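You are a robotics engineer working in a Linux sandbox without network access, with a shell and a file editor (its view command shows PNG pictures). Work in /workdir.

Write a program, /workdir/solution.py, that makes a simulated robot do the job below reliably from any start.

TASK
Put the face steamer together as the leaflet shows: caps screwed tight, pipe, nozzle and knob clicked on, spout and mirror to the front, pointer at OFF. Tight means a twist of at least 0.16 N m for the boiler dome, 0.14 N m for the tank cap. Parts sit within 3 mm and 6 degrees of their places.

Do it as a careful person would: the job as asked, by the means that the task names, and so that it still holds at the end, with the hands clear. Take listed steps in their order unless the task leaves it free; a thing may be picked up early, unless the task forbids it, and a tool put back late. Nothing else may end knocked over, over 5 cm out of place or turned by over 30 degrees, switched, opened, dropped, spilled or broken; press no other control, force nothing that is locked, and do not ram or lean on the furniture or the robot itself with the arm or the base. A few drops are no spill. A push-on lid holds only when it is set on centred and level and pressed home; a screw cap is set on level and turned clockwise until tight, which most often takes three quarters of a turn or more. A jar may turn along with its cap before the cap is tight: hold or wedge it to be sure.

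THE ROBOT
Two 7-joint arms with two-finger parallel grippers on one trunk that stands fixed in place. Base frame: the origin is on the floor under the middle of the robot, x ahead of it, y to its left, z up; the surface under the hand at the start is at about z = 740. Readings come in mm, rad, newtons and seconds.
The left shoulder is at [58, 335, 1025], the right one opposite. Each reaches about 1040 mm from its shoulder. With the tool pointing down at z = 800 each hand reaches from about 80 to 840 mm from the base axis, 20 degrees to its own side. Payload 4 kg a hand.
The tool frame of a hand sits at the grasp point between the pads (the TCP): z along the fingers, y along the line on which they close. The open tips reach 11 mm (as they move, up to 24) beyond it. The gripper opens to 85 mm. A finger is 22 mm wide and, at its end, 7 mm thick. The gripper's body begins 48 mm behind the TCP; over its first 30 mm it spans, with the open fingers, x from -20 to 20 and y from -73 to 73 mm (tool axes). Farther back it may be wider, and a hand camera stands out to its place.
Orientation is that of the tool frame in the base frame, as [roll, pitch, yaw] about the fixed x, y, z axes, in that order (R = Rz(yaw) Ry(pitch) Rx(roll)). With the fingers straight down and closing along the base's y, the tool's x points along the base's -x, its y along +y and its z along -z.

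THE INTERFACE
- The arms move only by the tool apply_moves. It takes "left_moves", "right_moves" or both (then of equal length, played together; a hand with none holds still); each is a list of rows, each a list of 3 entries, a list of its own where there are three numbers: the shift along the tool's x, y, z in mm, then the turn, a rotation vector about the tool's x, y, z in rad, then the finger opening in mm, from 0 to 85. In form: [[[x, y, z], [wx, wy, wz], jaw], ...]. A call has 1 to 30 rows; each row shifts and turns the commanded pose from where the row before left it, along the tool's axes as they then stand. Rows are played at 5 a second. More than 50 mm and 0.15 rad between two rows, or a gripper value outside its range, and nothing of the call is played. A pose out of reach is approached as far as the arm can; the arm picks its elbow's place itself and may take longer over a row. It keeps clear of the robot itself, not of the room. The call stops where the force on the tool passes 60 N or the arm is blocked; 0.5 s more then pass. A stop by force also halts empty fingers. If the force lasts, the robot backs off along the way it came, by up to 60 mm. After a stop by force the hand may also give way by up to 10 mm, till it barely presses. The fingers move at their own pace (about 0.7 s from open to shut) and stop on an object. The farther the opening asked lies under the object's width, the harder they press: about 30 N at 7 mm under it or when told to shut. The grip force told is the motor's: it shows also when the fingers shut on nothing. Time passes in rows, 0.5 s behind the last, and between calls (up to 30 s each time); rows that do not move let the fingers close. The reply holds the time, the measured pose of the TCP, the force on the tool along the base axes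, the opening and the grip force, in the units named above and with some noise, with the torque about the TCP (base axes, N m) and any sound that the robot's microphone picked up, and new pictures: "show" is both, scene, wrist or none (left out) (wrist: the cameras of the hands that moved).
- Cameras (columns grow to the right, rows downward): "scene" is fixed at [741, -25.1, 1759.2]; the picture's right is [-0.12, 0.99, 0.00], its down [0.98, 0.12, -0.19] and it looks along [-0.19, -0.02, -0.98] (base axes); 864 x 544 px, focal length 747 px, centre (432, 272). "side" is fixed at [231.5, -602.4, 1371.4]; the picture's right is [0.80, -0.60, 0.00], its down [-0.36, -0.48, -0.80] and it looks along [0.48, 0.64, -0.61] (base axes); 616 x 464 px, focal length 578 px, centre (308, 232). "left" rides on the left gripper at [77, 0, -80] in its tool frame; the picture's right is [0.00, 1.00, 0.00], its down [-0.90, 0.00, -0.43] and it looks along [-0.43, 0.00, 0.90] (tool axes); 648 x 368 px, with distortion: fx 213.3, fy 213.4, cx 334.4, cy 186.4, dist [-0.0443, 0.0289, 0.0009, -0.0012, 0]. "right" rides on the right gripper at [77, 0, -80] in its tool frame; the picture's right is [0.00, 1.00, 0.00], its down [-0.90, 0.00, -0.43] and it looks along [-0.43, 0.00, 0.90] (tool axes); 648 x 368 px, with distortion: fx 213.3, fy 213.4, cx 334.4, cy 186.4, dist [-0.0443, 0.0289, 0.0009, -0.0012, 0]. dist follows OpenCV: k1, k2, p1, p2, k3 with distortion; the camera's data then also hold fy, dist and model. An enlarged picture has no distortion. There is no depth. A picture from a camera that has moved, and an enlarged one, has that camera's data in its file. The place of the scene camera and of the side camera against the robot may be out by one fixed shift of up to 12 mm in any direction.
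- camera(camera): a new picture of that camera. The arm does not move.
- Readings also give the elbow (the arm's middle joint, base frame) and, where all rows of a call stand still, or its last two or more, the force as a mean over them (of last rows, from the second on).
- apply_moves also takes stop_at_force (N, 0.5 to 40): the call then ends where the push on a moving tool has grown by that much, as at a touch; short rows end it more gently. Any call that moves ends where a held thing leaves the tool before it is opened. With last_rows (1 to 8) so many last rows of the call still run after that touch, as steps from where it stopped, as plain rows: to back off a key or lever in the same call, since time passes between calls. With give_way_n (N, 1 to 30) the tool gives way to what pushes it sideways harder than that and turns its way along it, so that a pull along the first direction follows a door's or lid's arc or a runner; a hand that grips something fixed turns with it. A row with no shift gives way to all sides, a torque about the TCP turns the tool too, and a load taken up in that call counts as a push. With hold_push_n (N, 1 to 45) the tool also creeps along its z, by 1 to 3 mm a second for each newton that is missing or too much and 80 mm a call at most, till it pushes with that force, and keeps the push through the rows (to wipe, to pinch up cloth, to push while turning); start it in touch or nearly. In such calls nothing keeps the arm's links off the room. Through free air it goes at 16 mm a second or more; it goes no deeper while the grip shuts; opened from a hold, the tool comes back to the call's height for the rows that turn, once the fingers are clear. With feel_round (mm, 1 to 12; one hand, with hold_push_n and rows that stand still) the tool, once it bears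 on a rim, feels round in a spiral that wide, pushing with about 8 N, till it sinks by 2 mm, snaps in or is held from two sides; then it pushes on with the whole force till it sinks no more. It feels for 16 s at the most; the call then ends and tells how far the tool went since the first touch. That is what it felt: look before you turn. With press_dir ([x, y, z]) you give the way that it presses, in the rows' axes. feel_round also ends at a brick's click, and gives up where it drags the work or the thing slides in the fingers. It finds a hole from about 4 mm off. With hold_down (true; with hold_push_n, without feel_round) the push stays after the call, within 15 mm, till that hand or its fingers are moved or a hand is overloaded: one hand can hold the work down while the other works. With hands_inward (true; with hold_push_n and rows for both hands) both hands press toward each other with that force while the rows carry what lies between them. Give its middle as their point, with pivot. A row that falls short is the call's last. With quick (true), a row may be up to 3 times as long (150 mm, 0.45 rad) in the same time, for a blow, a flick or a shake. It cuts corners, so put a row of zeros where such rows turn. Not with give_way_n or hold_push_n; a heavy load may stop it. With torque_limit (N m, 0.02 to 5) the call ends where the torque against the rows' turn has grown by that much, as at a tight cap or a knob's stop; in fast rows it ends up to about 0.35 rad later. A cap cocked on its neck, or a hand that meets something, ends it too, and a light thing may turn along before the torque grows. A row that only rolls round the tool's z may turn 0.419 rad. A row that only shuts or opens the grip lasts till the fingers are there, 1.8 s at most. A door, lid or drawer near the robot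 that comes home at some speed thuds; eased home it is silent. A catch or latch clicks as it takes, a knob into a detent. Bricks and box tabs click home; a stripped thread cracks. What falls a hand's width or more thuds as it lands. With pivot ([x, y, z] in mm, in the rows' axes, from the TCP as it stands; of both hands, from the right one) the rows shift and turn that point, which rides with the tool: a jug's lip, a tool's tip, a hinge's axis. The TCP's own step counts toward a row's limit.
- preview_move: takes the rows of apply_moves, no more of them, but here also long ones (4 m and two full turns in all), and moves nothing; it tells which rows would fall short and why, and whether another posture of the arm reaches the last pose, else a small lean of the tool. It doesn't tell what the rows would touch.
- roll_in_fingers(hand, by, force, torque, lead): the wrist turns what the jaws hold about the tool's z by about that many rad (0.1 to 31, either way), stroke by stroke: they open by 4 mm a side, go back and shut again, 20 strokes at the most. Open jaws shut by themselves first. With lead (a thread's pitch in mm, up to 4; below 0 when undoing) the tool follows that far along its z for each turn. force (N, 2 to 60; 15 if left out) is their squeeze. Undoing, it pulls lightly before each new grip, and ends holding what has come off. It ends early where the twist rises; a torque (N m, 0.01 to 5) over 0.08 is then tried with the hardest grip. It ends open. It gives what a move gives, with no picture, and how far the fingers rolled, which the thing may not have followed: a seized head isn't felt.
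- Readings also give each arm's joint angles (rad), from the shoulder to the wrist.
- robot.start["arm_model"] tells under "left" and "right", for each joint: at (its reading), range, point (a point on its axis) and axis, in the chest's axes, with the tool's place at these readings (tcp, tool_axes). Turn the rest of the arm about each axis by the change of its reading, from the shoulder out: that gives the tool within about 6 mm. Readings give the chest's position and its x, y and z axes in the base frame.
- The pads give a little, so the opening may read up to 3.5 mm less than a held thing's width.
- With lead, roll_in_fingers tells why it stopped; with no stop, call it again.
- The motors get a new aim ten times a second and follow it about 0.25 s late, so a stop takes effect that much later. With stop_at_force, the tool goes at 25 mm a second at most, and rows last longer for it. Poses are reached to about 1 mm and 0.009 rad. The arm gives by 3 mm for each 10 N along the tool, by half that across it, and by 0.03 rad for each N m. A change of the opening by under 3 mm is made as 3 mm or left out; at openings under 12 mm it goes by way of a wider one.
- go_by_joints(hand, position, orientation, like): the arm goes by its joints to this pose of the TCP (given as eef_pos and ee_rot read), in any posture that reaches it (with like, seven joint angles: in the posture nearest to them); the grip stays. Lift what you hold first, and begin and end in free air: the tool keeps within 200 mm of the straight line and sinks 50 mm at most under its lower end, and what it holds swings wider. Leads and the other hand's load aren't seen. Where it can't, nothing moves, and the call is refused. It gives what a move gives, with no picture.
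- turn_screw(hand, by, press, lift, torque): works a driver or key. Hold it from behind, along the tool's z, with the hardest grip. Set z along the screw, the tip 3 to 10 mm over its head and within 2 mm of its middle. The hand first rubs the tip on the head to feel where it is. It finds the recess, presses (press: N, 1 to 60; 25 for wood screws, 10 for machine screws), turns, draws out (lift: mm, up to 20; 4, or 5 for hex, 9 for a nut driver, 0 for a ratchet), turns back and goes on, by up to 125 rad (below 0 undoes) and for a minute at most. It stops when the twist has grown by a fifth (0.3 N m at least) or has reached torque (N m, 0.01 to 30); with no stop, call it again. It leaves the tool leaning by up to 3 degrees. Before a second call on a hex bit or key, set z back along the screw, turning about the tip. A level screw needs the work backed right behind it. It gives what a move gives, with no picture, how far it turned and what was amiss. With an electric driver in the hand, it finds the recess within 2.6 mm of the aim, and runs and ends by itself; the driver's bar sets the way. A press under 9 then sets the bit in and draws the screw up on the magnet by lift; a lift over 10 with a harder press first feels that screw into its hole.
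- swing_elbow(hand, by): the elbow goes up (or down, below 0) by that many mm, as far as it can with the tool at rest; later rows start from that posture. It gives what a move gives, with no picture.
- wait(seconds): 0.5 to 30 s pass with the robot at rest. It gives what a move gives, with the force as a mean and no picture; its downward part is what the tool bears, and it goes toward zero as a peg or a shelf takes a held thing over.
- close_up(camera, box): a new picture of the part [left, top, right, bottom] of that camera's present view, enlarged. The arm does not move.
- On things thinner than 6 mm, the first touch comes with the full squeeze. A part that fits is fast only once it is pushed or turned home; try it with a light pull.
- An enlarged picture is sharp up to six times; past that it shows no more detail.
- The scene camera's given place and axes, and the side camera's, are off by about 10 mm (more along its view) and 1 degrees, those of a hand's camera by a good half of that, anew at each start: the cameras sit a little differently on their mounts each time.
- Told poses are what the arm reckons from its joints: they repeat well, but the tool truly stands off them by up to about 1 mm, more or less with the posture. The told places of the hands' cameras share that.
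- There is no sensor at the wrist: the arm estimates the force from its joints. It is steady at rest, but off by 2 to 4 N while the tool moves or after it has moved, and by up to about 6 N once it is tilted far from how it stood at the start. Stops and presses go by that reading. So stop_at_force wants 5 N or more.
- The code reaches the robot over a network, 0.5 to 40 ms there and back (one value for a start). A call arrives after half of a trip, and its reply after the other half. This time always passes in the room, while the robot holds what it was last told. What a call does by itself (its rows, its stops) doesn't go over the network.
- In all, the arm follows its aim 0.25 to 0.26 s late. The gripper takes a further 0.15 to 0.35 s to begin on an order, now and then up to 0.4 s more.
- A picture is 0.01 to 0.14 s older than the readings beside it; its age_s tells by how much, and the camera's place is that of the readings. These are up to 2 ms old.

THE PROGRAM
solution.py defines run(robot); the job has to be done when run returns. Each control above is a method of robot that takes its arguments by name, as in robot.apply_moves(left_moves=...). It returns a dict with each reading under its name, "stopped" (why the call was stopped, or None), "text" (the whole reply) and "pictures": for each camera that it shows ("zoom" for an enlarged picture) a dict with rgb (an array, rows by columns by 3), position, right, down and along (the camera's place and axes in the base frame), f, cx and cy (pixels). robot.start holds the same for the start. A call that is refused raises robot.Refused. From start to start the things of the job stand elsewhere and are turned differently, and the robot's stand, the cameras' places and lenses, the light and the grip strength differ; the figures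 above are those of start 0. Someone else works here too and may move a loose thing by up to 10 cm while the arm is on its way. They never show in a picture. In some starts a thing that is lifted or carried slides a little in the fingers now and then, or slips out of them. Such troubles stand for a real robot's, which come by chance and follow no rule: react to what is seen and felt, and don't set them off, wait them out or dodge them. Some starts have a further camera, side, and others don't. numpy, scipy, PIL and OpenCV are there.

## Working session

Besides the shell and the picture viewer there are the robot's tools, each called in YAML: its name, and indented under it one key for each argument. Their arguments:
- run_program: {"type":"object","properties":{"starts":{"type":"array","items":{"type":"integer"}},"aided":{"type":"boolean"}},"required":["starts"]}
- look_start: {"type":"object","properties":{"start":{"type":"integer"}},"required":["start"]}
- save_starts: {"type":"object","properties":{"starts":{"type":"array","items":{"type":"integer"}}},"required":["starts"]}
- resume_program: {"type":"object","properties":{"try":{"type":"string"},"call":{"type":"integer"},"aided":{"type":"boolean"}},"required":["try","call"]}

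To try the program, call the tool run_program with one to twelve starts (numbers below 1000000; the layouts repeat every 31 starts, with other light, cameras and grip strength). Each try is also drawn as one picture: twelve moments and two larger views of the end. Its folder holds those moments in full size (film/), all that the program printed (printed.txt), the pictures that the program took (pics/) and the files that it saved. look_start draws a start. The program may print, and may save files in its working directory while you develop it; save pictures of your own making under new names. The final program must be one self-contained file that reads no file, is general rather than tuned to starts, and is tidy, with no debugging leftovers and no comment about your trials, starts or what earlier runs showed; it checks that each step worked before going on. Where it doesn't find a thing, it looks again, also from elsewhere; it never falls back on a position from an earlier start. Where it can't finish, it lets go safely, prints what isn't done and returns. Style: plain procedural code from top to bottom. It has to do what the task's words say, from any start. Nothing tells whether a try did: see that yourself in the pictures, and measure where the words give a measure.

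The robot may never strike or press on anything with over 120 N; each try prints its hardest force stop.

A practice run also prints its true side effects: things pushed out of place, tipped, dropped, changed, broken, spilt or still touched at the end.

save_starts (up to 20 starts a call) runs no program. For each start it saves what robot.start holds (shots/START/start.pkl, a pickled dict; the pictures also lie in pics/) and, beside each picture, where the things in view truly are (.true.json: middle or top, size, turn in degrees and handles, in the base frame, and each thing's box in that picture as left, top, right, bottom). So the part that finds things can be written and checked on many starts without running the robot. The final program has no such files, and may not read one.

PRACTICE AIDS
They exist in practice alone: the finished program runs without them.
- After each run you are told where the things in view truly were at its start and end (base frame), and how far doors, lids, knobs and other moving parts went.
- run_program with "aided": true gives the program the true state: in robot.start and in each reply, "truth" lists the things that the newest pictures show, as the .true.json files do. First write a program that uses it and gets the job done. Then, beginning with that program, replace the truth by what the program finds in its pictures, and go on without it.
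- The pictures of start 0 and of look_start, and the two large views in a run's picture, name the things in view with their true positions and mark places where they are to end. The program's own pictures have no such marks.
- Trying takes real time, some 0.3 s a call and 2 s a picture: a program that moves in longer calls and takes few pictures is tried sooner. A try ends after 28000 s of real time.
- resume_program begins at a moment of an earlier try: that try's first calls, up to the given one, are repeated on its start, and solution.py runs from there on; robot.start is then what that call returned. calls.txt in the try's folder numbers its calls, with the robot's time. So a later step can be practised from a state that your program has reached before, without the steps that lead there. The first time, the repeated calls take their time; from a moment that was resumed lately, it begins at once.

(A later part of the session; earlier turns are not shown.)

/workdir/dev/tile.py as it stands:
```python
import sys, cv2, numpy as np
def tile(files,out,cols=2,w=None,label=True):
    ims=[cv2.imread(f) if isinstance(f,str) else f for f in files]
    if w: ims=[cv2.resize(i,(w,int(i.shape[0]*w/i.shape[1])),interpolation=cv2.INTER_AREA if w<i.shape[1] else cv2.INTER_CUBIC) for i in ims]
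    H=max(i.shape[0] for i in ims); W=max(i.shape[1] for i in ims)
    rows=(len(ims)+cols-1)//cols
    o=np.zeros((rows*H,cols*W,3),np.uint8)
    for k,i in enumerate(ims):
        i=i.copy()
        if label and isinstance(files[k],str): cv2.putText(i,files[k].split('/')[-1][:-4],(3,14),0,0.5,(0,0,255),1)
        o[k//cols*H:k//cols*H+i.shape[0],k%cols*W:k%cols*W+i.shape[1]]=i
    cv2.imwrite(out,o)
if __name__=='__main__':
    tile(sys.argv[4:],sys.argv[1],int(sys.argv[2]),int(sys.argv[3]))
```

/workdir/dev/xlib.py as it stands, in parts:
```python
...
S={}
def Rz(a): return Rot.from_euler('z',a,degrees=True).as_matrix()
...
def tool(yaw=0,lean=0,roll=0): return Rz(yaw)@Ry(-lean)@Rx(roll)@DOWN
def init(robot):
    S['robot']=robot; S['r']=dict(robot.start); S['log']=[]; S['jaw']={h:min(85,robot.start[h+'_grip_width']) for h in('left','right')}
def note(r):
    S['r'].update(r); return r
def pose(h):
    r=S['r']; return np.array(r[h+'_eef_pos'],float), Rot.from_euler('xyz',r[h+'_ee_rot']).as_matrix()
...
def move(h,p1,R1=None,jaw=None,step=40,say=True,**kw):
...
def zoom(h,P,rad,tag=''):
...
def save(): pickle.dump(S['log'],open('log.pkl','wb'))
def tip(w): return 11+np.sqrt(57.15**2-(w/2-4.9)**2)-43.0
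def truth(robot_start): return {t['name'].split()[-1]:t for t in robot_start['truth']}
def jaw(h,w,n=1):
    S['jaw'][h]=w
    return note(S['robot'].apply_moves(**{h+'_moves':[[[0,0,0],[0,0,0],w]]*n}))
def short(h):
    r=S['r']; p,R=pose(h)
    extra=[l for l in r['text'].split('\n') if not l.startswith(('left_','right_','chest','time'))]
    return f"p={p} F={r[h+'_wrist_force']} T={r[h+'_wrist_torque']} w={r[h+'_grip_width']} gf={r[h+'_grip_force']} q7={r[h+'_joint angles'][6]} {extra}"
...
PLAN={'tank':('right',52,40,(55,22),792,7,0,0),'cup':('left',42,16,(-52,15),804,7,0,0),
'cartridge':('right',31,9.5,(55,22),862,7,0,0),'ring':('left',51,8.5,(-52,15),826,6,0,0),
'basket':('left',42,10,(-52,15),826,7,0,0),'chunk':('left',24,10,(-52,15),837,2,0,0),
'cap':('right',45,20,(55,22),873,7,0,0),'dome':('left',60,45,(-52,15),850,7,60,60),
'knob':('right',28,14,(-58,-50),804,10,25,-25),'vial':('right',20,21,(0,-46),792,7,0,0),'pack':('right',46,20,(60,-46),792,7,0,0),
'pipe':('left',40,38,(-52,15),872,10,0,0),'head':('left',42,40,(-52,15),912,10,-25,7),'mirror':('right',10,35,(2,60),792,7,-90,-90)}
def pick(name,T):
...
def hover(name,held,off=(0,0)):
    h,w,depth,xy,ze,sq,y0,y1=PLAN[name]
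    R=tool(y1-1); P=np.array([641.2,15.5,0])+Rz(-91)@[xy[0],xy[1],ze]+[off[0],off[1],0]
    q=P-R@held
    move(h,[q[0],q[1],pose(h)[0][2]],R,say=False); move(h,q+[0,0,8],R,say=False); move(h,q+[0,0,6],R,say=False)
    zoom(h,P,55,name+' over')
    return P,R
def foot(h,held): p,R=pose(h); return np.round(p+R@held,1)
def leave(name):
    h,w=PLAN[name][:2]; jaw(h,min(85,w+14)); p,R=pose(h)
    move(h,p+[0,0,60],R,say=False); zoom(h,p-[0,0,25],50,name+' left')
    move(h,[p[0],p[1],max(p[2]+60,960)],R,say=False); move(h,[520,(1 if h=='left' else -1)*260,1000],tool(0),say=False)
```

```bash
cd /workdir; python3 - <<'E'
import sys,pickle,cv2; sys.path.insert(0,'dev')
from tile import tile
L=pickle.load(open('runs/007_start0/log.pkl','rb'))
ims=[]
for l in L:
    i=l['pic']['rgb'][:,130:518,::-1].copy(); cv2.putText(i,l['tag'],(3,14),0,.6,(0,0,255),2); ims.append(i)
tile(ims,'dev/t1.png',6,320)
E
```

```text
(no output)
```

View /workdir/dev/t1.png

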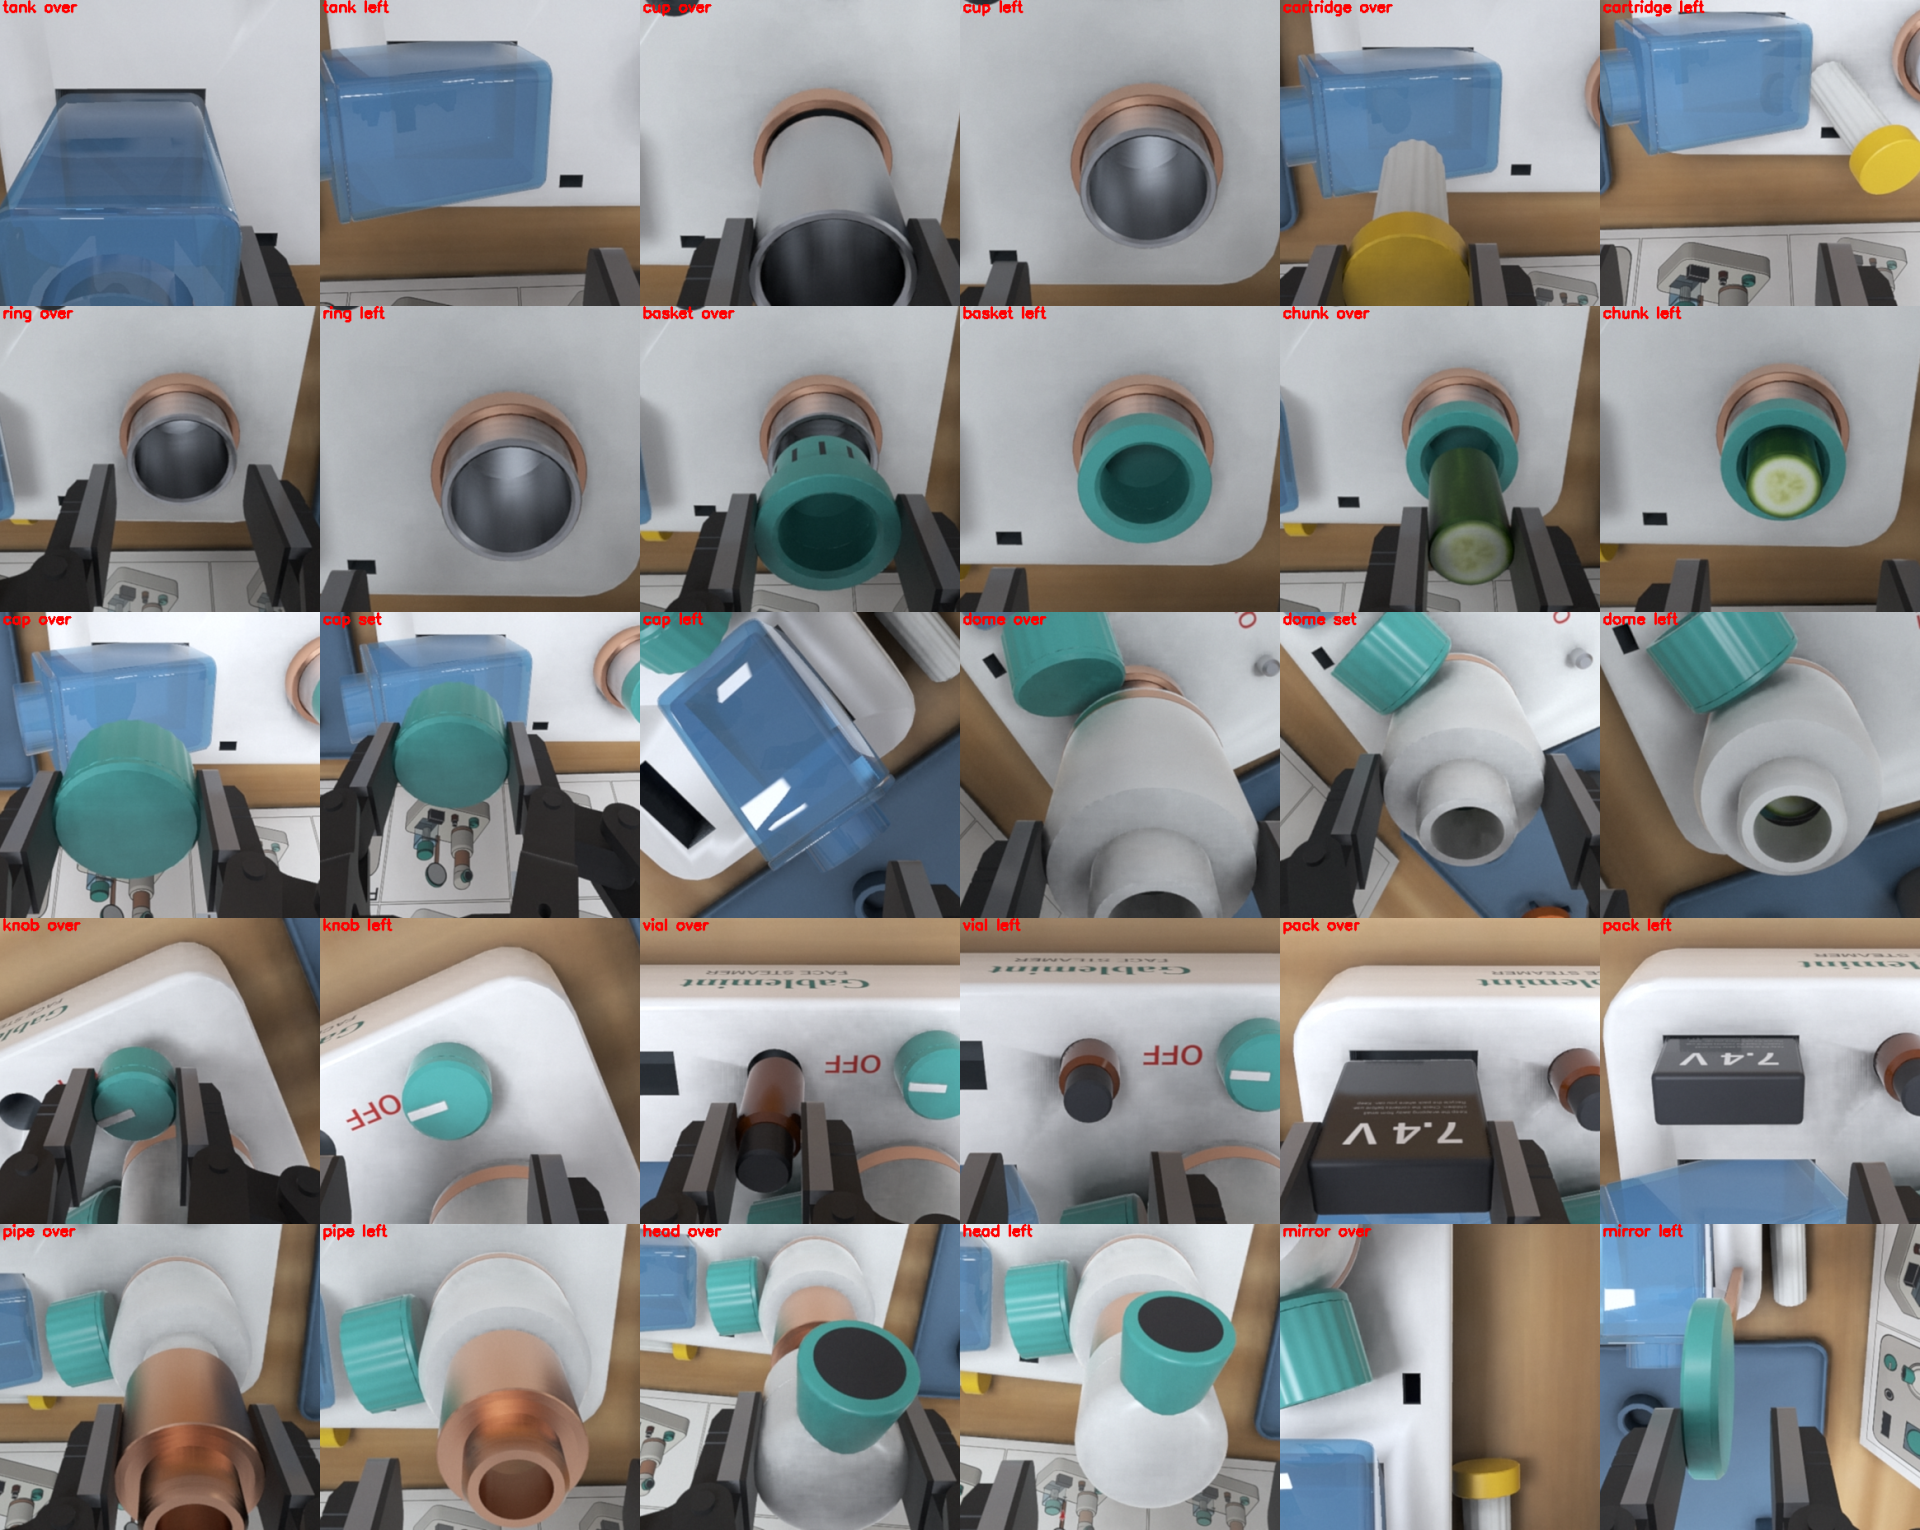

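```bash
cd /workdir; cat >> dev/xlib.py <<'E'
E
cat > dev/show.py <<'E'
import sys,pickle,cv2,glob; sys.path.insert(0,'dev')
from tile import tile
L=pickle.load(open(sys.argv[1]+'/log.pkl','rb'))
ims=[]
for l in L:
    i=l['pic']['rgb'][:,100:548,::-1].copy(); cv2.putText(i,l['tag'],(3,14),0,.6,(0,0,255),2); ims.append(i)
tile(ims,'dev/t1.png',int(sys.argv[2]),int(sys.argv[3]))
E
cat dev/xlib.py > solution.py; cat >> solution.py <<'E'
def run(robot):
    init(robot); T=truth(robot.start)
    move('right',[520,-260,1000],tool(0),say=False)
    for name in ['cup']:
        h=PLAN[name][0]; held=pick(name,T); P,R=hover(name,held)
        p,_=pose(h)
        move(h,p-[0,0,80],R,step=5,say=False,stop_at_force=8); print(' down',foot(h,held),short(h))
        leave(name)
    c=np.array([711,345,755.]); R=tool(10)
    move(h,[711,345,900],R,jaw=70,say=False)
    for w in (43,38):
        z=751.5+tip(w); move(h,[711,345,z+15],R,say=False); move(h,[711,345,z],R,say=False); jaw(h,w); print(w,short(h))
        move(h,[711,345,z+15],R,say=False); zoom(h,c+[0,0,10],40,f'lift {w}'); print(w,short(h))
        move(h,[711,345,z],R,say=False); jaw(h,70)
    move(h,[711,345,810],R,say=False,jaw=16)
    zoom(h,c,40,'rest')
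    R=tool(45); g=c+R@[0,23.5,0]; z=755.5+tip(6)
    move(h,[g[0],g[1],z+15],R,say=False); move(h,[g[0],g[1],z],R,say=False); print(short(h)); jaw(h,0); print('wall',short(h))
    move(h,[g[0],g[1],z+30],R,say=False); zoom(h,c+[0,0,30],40,'wall'); print(short(h))
    held=np.array([0,-23.5,z-751])
    move(h,[g[0],g[1],900],R,say=False)
    P=np.array([657,67,822.]); q=P-R@held
    move(h,q+[0,0,50],R,say=False); move(h,q+[0,0,6],R,say=False); zoom(h,P,40,'over'); print(foot(h,held),short(h))
    move(h,q-[0,0,4],R,step=2,say=False,stop_at_force=6); zoom(h,P,40,'on'); print(foot(h,held),short(h))
    jaw(h,16);  print(short(h)); move(h,q+[0,0,30],R,say=False); zoom(h,P,40,'off')
    R=tool(0); move(h,P+[0,0,45],R,jaw=45,say=False); move(h,[657,67,810+tip(45)],R,step=4,stop_at_force=8,say=False); print(short(h))
    move(h,P+[0,0,55],R,jaw=70,say=False); zoom(h,P,40,'pushed')
    for l in S['log']: l['r']={}
    save()
E
```

```text
(no output)
```

run_program:
  starts: [0]
  aided: true

```text
start 0: the program ran to its end; ended at 56 s after 52 calls; force stops 0; side effects: none; picture: runs/008_start0/film.png
truly, at the start (base frame, mm): steamer housing middle [642.0, 15.0, 772.0], turned -91.0 degrees; boiler cup middle [521.0, 212.0, 772.0], turned -88.0 degrees; sealing ring middle [711.0, 345.0, 755.0], turned -88.0 degrees; herb basket middle [716.0, 220.0, 759.0], turned -88.0 degrees; cucumber chunk middle [668.0, 278.0, 764.0], turned -88.0 degrees; water tank middle [520.0, -301.0, 790.0], turned -91.0 degrees; filter cartridge middle [622.0, -182.0, 779.0], turned -91.0 degrees; battery pack middle [620.0, -302.0, 772.0], turned -91.0 degrees; scent vial middle [571.0, -242.0, 768.0], turned -91.0 degrees; stem mirror middle [717.0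, -309.0, 821.0], turned -91.0 degrees; boiler dome middle [521.0, 337.0, 783.0], turned -88.0 degrees; steam pipe middle [616.0, 211.0, 771.0], turned -88.0 degrees; nozzle head middle [617.0, 347.0, 769.0], turned -123.0 degrees; tank cap middle [522.0, -181.0, 758.0], turned -91.0 degrees; timer knob middle [717.0, -179.0, 753.0], turned -41.0 degrees; blue boiler tray middle [618.0, 276.0, 746.0], turned -88.0 degrees
truly, at the end (base frame, mm): steamer housing middle [642.0, 15.0, 772.0], turned -91.0 degrees; boiler cup middle [657.0, 67.0, 794.0], turned -88.0 degrees; sealing ring middle [657.0, 68.0, 808.0], turned -94.0 degrees; herb basket middle [716.0, 220.0, 759.0], turned -88.0 degrees; cucumber chunk middle [668.0, 278.0, 764.0], turned -88.0 degrees; water tank middle [520.0, -301.0, 790.0], turned -91.0 degrees; filter cartridge middle [622.0, -182.0, 779.0], turned -91.0 degrees; battery pack middle [620.0, -302.0, 772.0], turned -91.0 degrees; scent vial middle [571.0, -242.0, 768.0], turned -91.0 degrees; stem mirror middle [717.0, -309.0, 821.0], turned -91.0 degrees; boiler dome middle [521.0, 337.0, 783.0], turned -88.0 degrees; steam pipe middle [616.0, 211.0, 771.0], turned -88.0 degrees; nozzle head middle [617.0, 347.0, 769.0], turned -123.0 degrees; tank cap middle [522.0, -181.0, 758.0], turned -91.0 degrees; timer knob middle [717.0, -179.0, 753.0], turned -41.0 degrees; steamer leaflet middle [887.0, -7.0, 873.0], turned -90.0 degrees
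== cup
 grip p=[519.9 212.  807.4] F=[0.2, -0.7, 0.9] T=[0.09, 0.11, 0.07] w=42.0 gf=25.7 q7=2.456 ["left joints allow a turn about the tool's z of: [1.047, -6.283]"]
 down [658.4  66.6 766.2] p=[657.1  67.2 829.6] F=[3.9, -0.2, 2.3] T=[0.2, 0.29, 0.1] w=42.0 gf=25.9 q7=2.512 ["left joints allow a turn about the tool's z of: [0.698, -6.109]", "stopped in row 11 (left hand): the force on the tool changed by as much as was asked; the commanded pose now lies on the row's line, as far along as the tool got"]
43 p=[709.8 344.8 773.8] F=[1.5, 0.5, -0.5] T=[-0.11, 0.18, 0.01] w=44.0 gf=0.9 q7=2.752 ["left joints allow a turn about the tool's z of: [0.349, -6.283]"]
43 p=[711.1 345.4 789. ] F=[-0.5, 0.3, 0.3] T=[-0.13, -0.09, -0.03] w=43.6 gf=1.1 q7=2.759 ["left joints allow a turn about the tool's z of: [0.349, -6.283]"]
38 p=[710.8 344.8 775.1] F=[-0.5, -0.4, 2.6] T=[-0.01, -0.09, 0.07] w=38.8 gf=1.9 q7=2.754 ["left joints allow a turn about the tool's z of: [0.349, -6.283]"]
38 p=[711.  345.8 789.9] F=[-0.2, -0.1, 0.0] T=[0.07, 0.01, -0.17] w=38.8 gf=1.7 q7=2.754 ["left joints allow a turn about the tool's z of: [0.349, -6.283]"]
p=[694.6 361.  779.3] F=[0.3, -1.5, 1.1] T=[0.34, -0.01, 0.0] w=16.0 gf=0.0 q7=2.21 ["left joints allow a turn about the tool's z of: [1.047, -5.934]"]
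wall p=[694.4 361.6 780.3] F=[0.0, -1.1, 1.4] T=[0.27, -0.06, -0.04] w=6.4 gf=29.5 q7=2.211 ["left joints allow a turn about the tool's z of: [1.047, -5.934]"]
p=[694.6 361.1 809.6] F=[0.1, -0.4, 0.8] T=[0.25, 0.15, 0.1] w=6.4 gf=29.2 q7=2.217 ["left joints allow a turn about the tool's z of: [1.047, -5.934]"]
[656.5  66.9 828.8] p=[639.8  83.7 858.3] F=[-0.3, -1.1, 2.2] T=[0.2, 0.01, 0.05] w=6.4 gf=28.7 q7=1.778 ["left joints allow a turn about the tool's z of: [1.396, -5.411]"]
[657.7  66.8 817.5] p=[641.   83.5 847. ] F=[-0.6, -0.3, 1.1] T=[0.07, -0.23, 0.11] w=6.4 gf=28.7 q7=1.777 ["left joints allow a turn about the tool's z of: [1.396, -5.411]"]
p=[641.   83.5 847.9] F=[-1.0, -0.4, 0.1] T=[0.12, -0.25, 0.05] w=16.0 gf=0.0 q7=1.773 ["left joints allow a turn about the tool's z of: [1.396, -5.411]"]
p=[657.6  66.6 834.3] F=[-0.9, -0.1, 4.4] T=[0.21, -0.01, 0.05] w=45.2 gf=1.0 q7=2.498 ["left joints allow a turn about the tool's z of: [0.698, -6.109]"]
```

```bash
cd /workdir; cat runs/008_start0/printed.txt | cut -c1-140; python3 dev/show.py runs/008_start0 4 400
```

```text
== cup
 grip p=[519.9 212.  807.4] F=[0.2, -0.7, 0.9] T=[0.09, 0.11, 0.07] w=42.0 gf=25.7 q7=2.456 ["left joints allow a turn about the tool's z of
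 down [658.4  66.6 766.2] p=[657.1  67.2 829.6] F=[3.9, -0.2, 2.3] T=[0.2, 0.29, 0.1] w=42.0 gf=25.9 q7=2.512 ["left joints allow a turn abo
43 p=[709.8 344.8 773.8] F=[1.5, 0.5, -0.5] T=[-0.11, 0.18, 0.01] w=44.0 gf=0.9 q7=2.752 ["left joints allow a turn about the tool's z of: [
43 p=[711.1 345.4 789. ] F=[-0.5, 0.3, 0.3] T=[-0.13, -0.09, -0.03] w=43.6 gf=1.1 q7=2.759 ["left joints allow a turn about the tool's z of:
38 p=[710.8 344.8 775.1] F=[-0.5, -0.4, 2.6] T=[-0.01, -0.09, 0.07] w=38.8 gf=1.9 q7=2.754 ["left joints allow a turn about the tool's z of:
38 p=[711.  345.8 789.9] F=[-0.2, -0.1, 0.0] T=[0.07, 0.01, -0.17] w=38.8 gf=1.7 q7=2.754 ["left joints allow a turn about the tool's z of: 
p=[694.6 361.  779.3] F=[0.3, -1.5, 1.1] T=[0.34, -0.01, 0.0] w=16.0 gf=0.0 q7=2.21 ["left joints allow a turn about the tool's z of: [1.047
wall p=[694.4 361.6 780.3] F=[0.0, -1.1, 1.4] T=[0.27, -0.06, -0.04] w=6.4 gf=29.5 q7=2.211 ["left joints allow a turn about the tool's z of
p=[694.6 361.1 809.6] F=[0.1, -0.4, 0.8] T=[0.25, 0.15, 0.1] w=6.4 gf=29.2 q7=2.217 ["left joints allow a turn about the tool's z of: [1.047
[656.5  66.9 828.8] p=[639.8  83.7 858.3] F=[-0.3, -1.1, 2.2] T=[0.2, 0.01, 0.05] w=6.4 gf=28.7 q7=1.778 ["left joints allow a turn about th
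[657.7  66.8 817.5] p=[641.   83.5 847. ] F=[-0.6, -0.3, 1.1] T=[0.07, -0.23, 0.11] w=6.4 gf=28.7 q7=1.777 ["left joints allow a turn about 
p=[641.   83.5 847.9] F=[-1.0, -0.4, 0.1] T=[0.12, -0.25, 0.05] w=16.0 gf=0.0 q7=1.773 ["left joints allow a turn about the tool's z of: [1.
p=[657.6  66.6 834.3] F=[-0.9, -0.1, 4.4] T=[0.21, -0.01, 0.05] w=45.2 gf=1.0 q7=2.498 ["left joints allow a turn about the tool's z of: [0.
```

View /workdir/dev/t1.png

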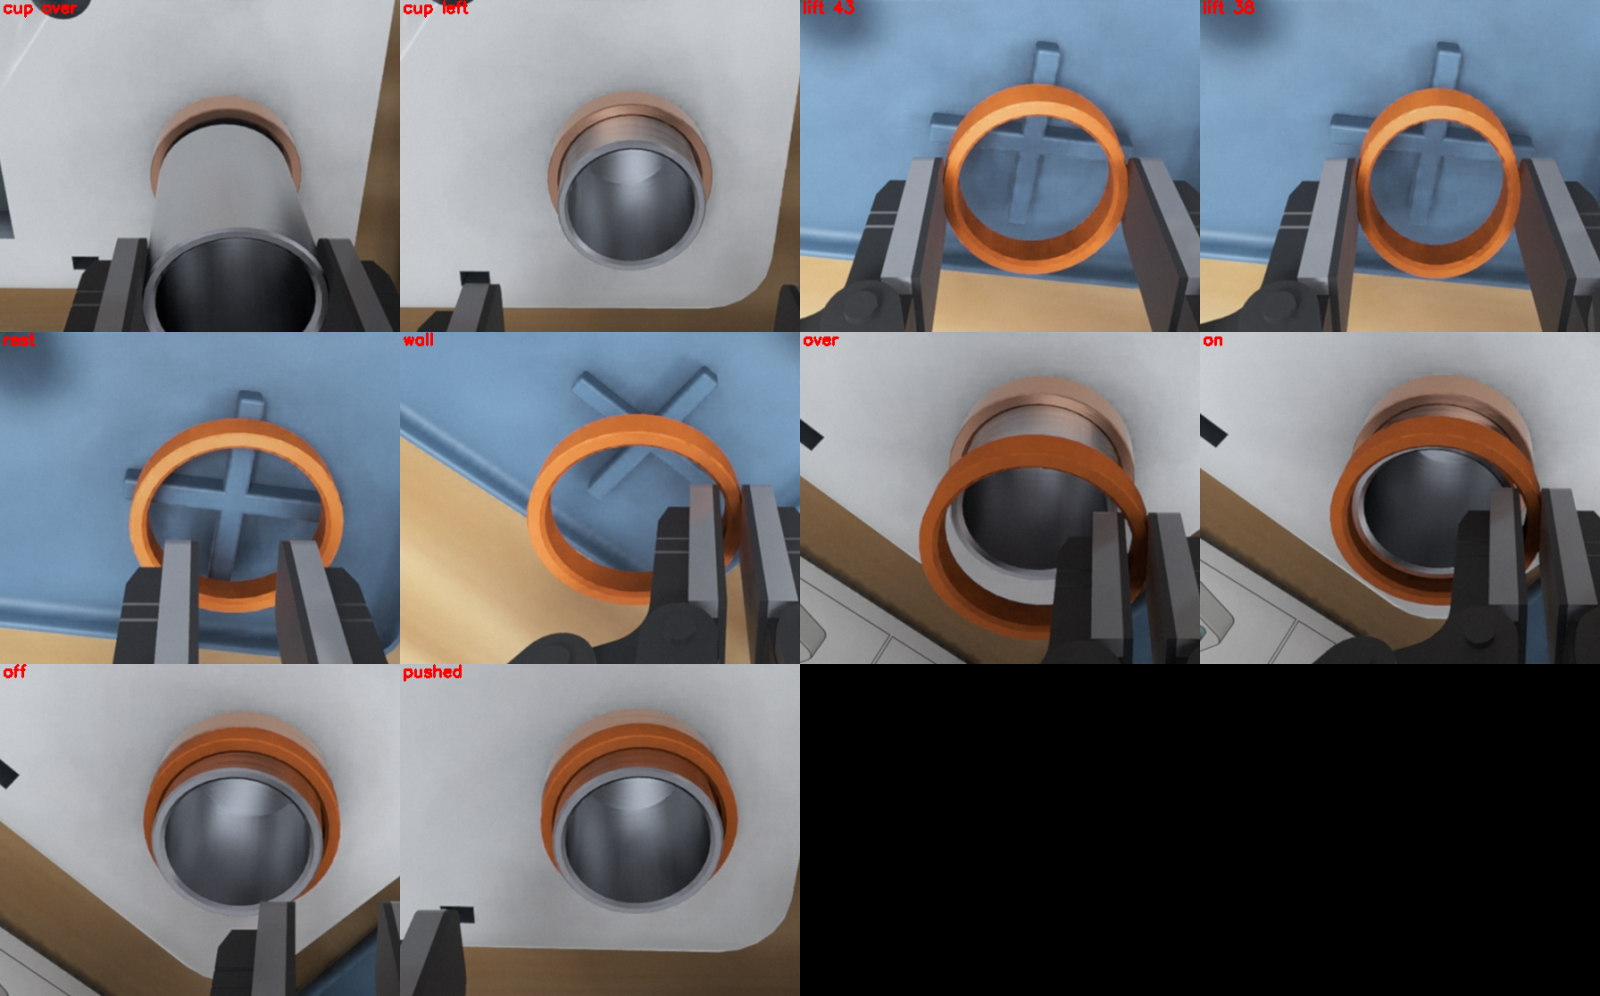

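```bash
cd /workdir; cat dev/xlib.py > solution.py; cat >> solution.py <<'E'
SURV={'left':[('cup',42,16,0),('ring',51,4.5,45),('basket',42,10,0),('chunk',24,10,0),('dome',60,45,0),('pipe',40,38,0),('head',42,40,-25)],
'right':[('tank',52,40,0),('cartridge',31,9.5,0),('pack',46,20,0),('vial',20,21,0),('cap',45,20,0),('knob',28,14,0),('mirror',58,36,0)]}
KN={}
def watch(tag,held=None):
    for t in S['r'].get('truth',[]):
        n=t['name'].split()[-1]
        if 'tray' in t['name']: n=t['name']
        if n in KN and n!=held and np.linalg.norm(np.array(t['centre'])-KN[n]['centre'])>4: print('  MOVED',tag,n,KN[n]['centre'],t['centre'],KN[n].get('yaw'),t.get('yaw'),t.get('tilt'),S['r']['time'])
        KN[n]=t
def shot(h,P,rad,tag,held=None):
    zoom(h,P,rad,tag); l=S['log'][-1]; S['r']['truth']=l['r']['truth']; watch(tag,held); l['r']={'truth':dict(KN),'w':S['r'][h+'_grip_width']}
def rel(h,n,tag):
    watch(tag,n); p,R=pose(h); t=KN[n]
    return f"{tag}:{np.round(R.T@(np.array(t['centre'])-p)).astype(int).tolist()} t{t.get('tilt')} w{S['r'][h+'_grip_width']} {[l for l in S['r']['text'].split(chr(10)) if 'heard' in l or 'stopped' in l or 'reach' in l] or ''}"
def settle(): note(S['robot'].wait(seconds=0.5))
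def run(robot):
    init(robot); watch('start')
    note(robot.apply_moves(left_moves=[[[0,0,0],[0,0,0],85]]))
    move('right',[400,-330,1000],tool(-10),say=False); move('left',[400,330,1000],tool(10),say=False)
    r=note(robot.camera(camera='scene')); watch('scene'); S['log'].append(dict(tag='scene',pic=r['pictures']['scene'],r={'truth':dict(KN)}))
    H=np.array(KN['housing']['centre']); H[2]=792
    for h,sg in (('left',1),('right',-1)):
        for yaw,lean,z,dx,dy in [(0,0,980,-50,50),(0,25,890,-30,0),(90,0,900,-30,30),(170,0,900,-50,0)]:
            move(h,[H[0]+dx,H[1]+sg*dy,z],tool(sg*yaw,lean),say=False); settle()
            shot(h,H,100,'housing')
        c=np.array(KN['chunk' if h=='left' else 'vial']['centre']); c[0]=KN['pipe' if h=='left' else 'pack']['centre'][0]
        move(h,[c[0]-20,c[1],1000],tool(0,5),say=False); settle(); shot(h,c,170,'overview')
        for name,w,depth,dy in SURV[h]:
            lean=0 if name in('cap','dome','ring','tank') else 10
            if name=='ring' and KN[name]['centre'][0]>750: lean=8
            for k in range(3):
                t=KN[name]; c=np.array(t['centre']); top=t['foot_top_z'][1]; ft=t['foot_top_z'][0]
                yaw=t['yaw']+90+dy if name in('tank','pack','mirror') else t['yaw']+123+dy if name=='head' else dy
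                if name=='head': c=c+Rz(t['yaw'])@[0,10,0]
                R=tool(yaw,lean); g=np.array([c[0],c[1],top-depth])-R[:,2]*tip(6 if name=='ring' else w)
                if name=='ring': g=g+R[:,1]*23.5
                op=18 if name=='ring' else min(85,w+24)
                move(h,[g[0]-20,g[1],940],R,jaw=op,say=False); watch(name+' way')
                move(h,[g[0]-10,g[1],top+50],R,say=False); settle(); shot(h,c,(top-ft)/2+30,name+' hover')
                if np.linalg.norm(np.array(KN[name]['centre'])-t['centre'])<3: break
            if t.get('tilt',0)>10: continue
            move(h,g+[0,0,25],R,say=False); watch(name+' near'); move(h,g,R,step=15,say=False); watch(name+' down')
            jaw(h,0 if name=='ring' else w-8); o=[rel(h,name,'grip')]
            move(h,g+[0,0,35],R,step=15,say=False); o.append(rel(h,name,'lift'))
            move(h,[g[0]-30,g[1],g[2]+130],R,say=False); o.append(rel(h,name,'up'))
            q=np.array([H[0]-20,H[1]+sg*50,g[2]+90]); move(h,q+[0,0,40],R,say=False); move(h,q,R,say=False); settle(); o.append(rel(h,name,'carry'))
            shot(h,q+(c-g),(top-ft)/2+30,name+' held',name); o.append(rel(h,name,'shot'))
            move(h,q+[0,0,40],R,say=False); move(h,[g[0]-30,g[1],g[2]+130],R,say=False); move(h,g+[0,0,30],R,say=False); o.append(rel(h,name,'back'))
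            move(h,g,R,step=6,say=False,stop_at_force=10); jaw(h,op); watch('put',name)
            move(h,g+[0,0,40],R,say=False); move(h,[g[0]-20,g[1],940],R,say=False); watch('left '+name)
            print(name,S['r']['time'],' '.join(o))
        move(h,[400,sg*330,1000],tool(sg*10),say=False)
    save()
    print('\n'*1+' '*1500)
E
```

```text
(no output)
```

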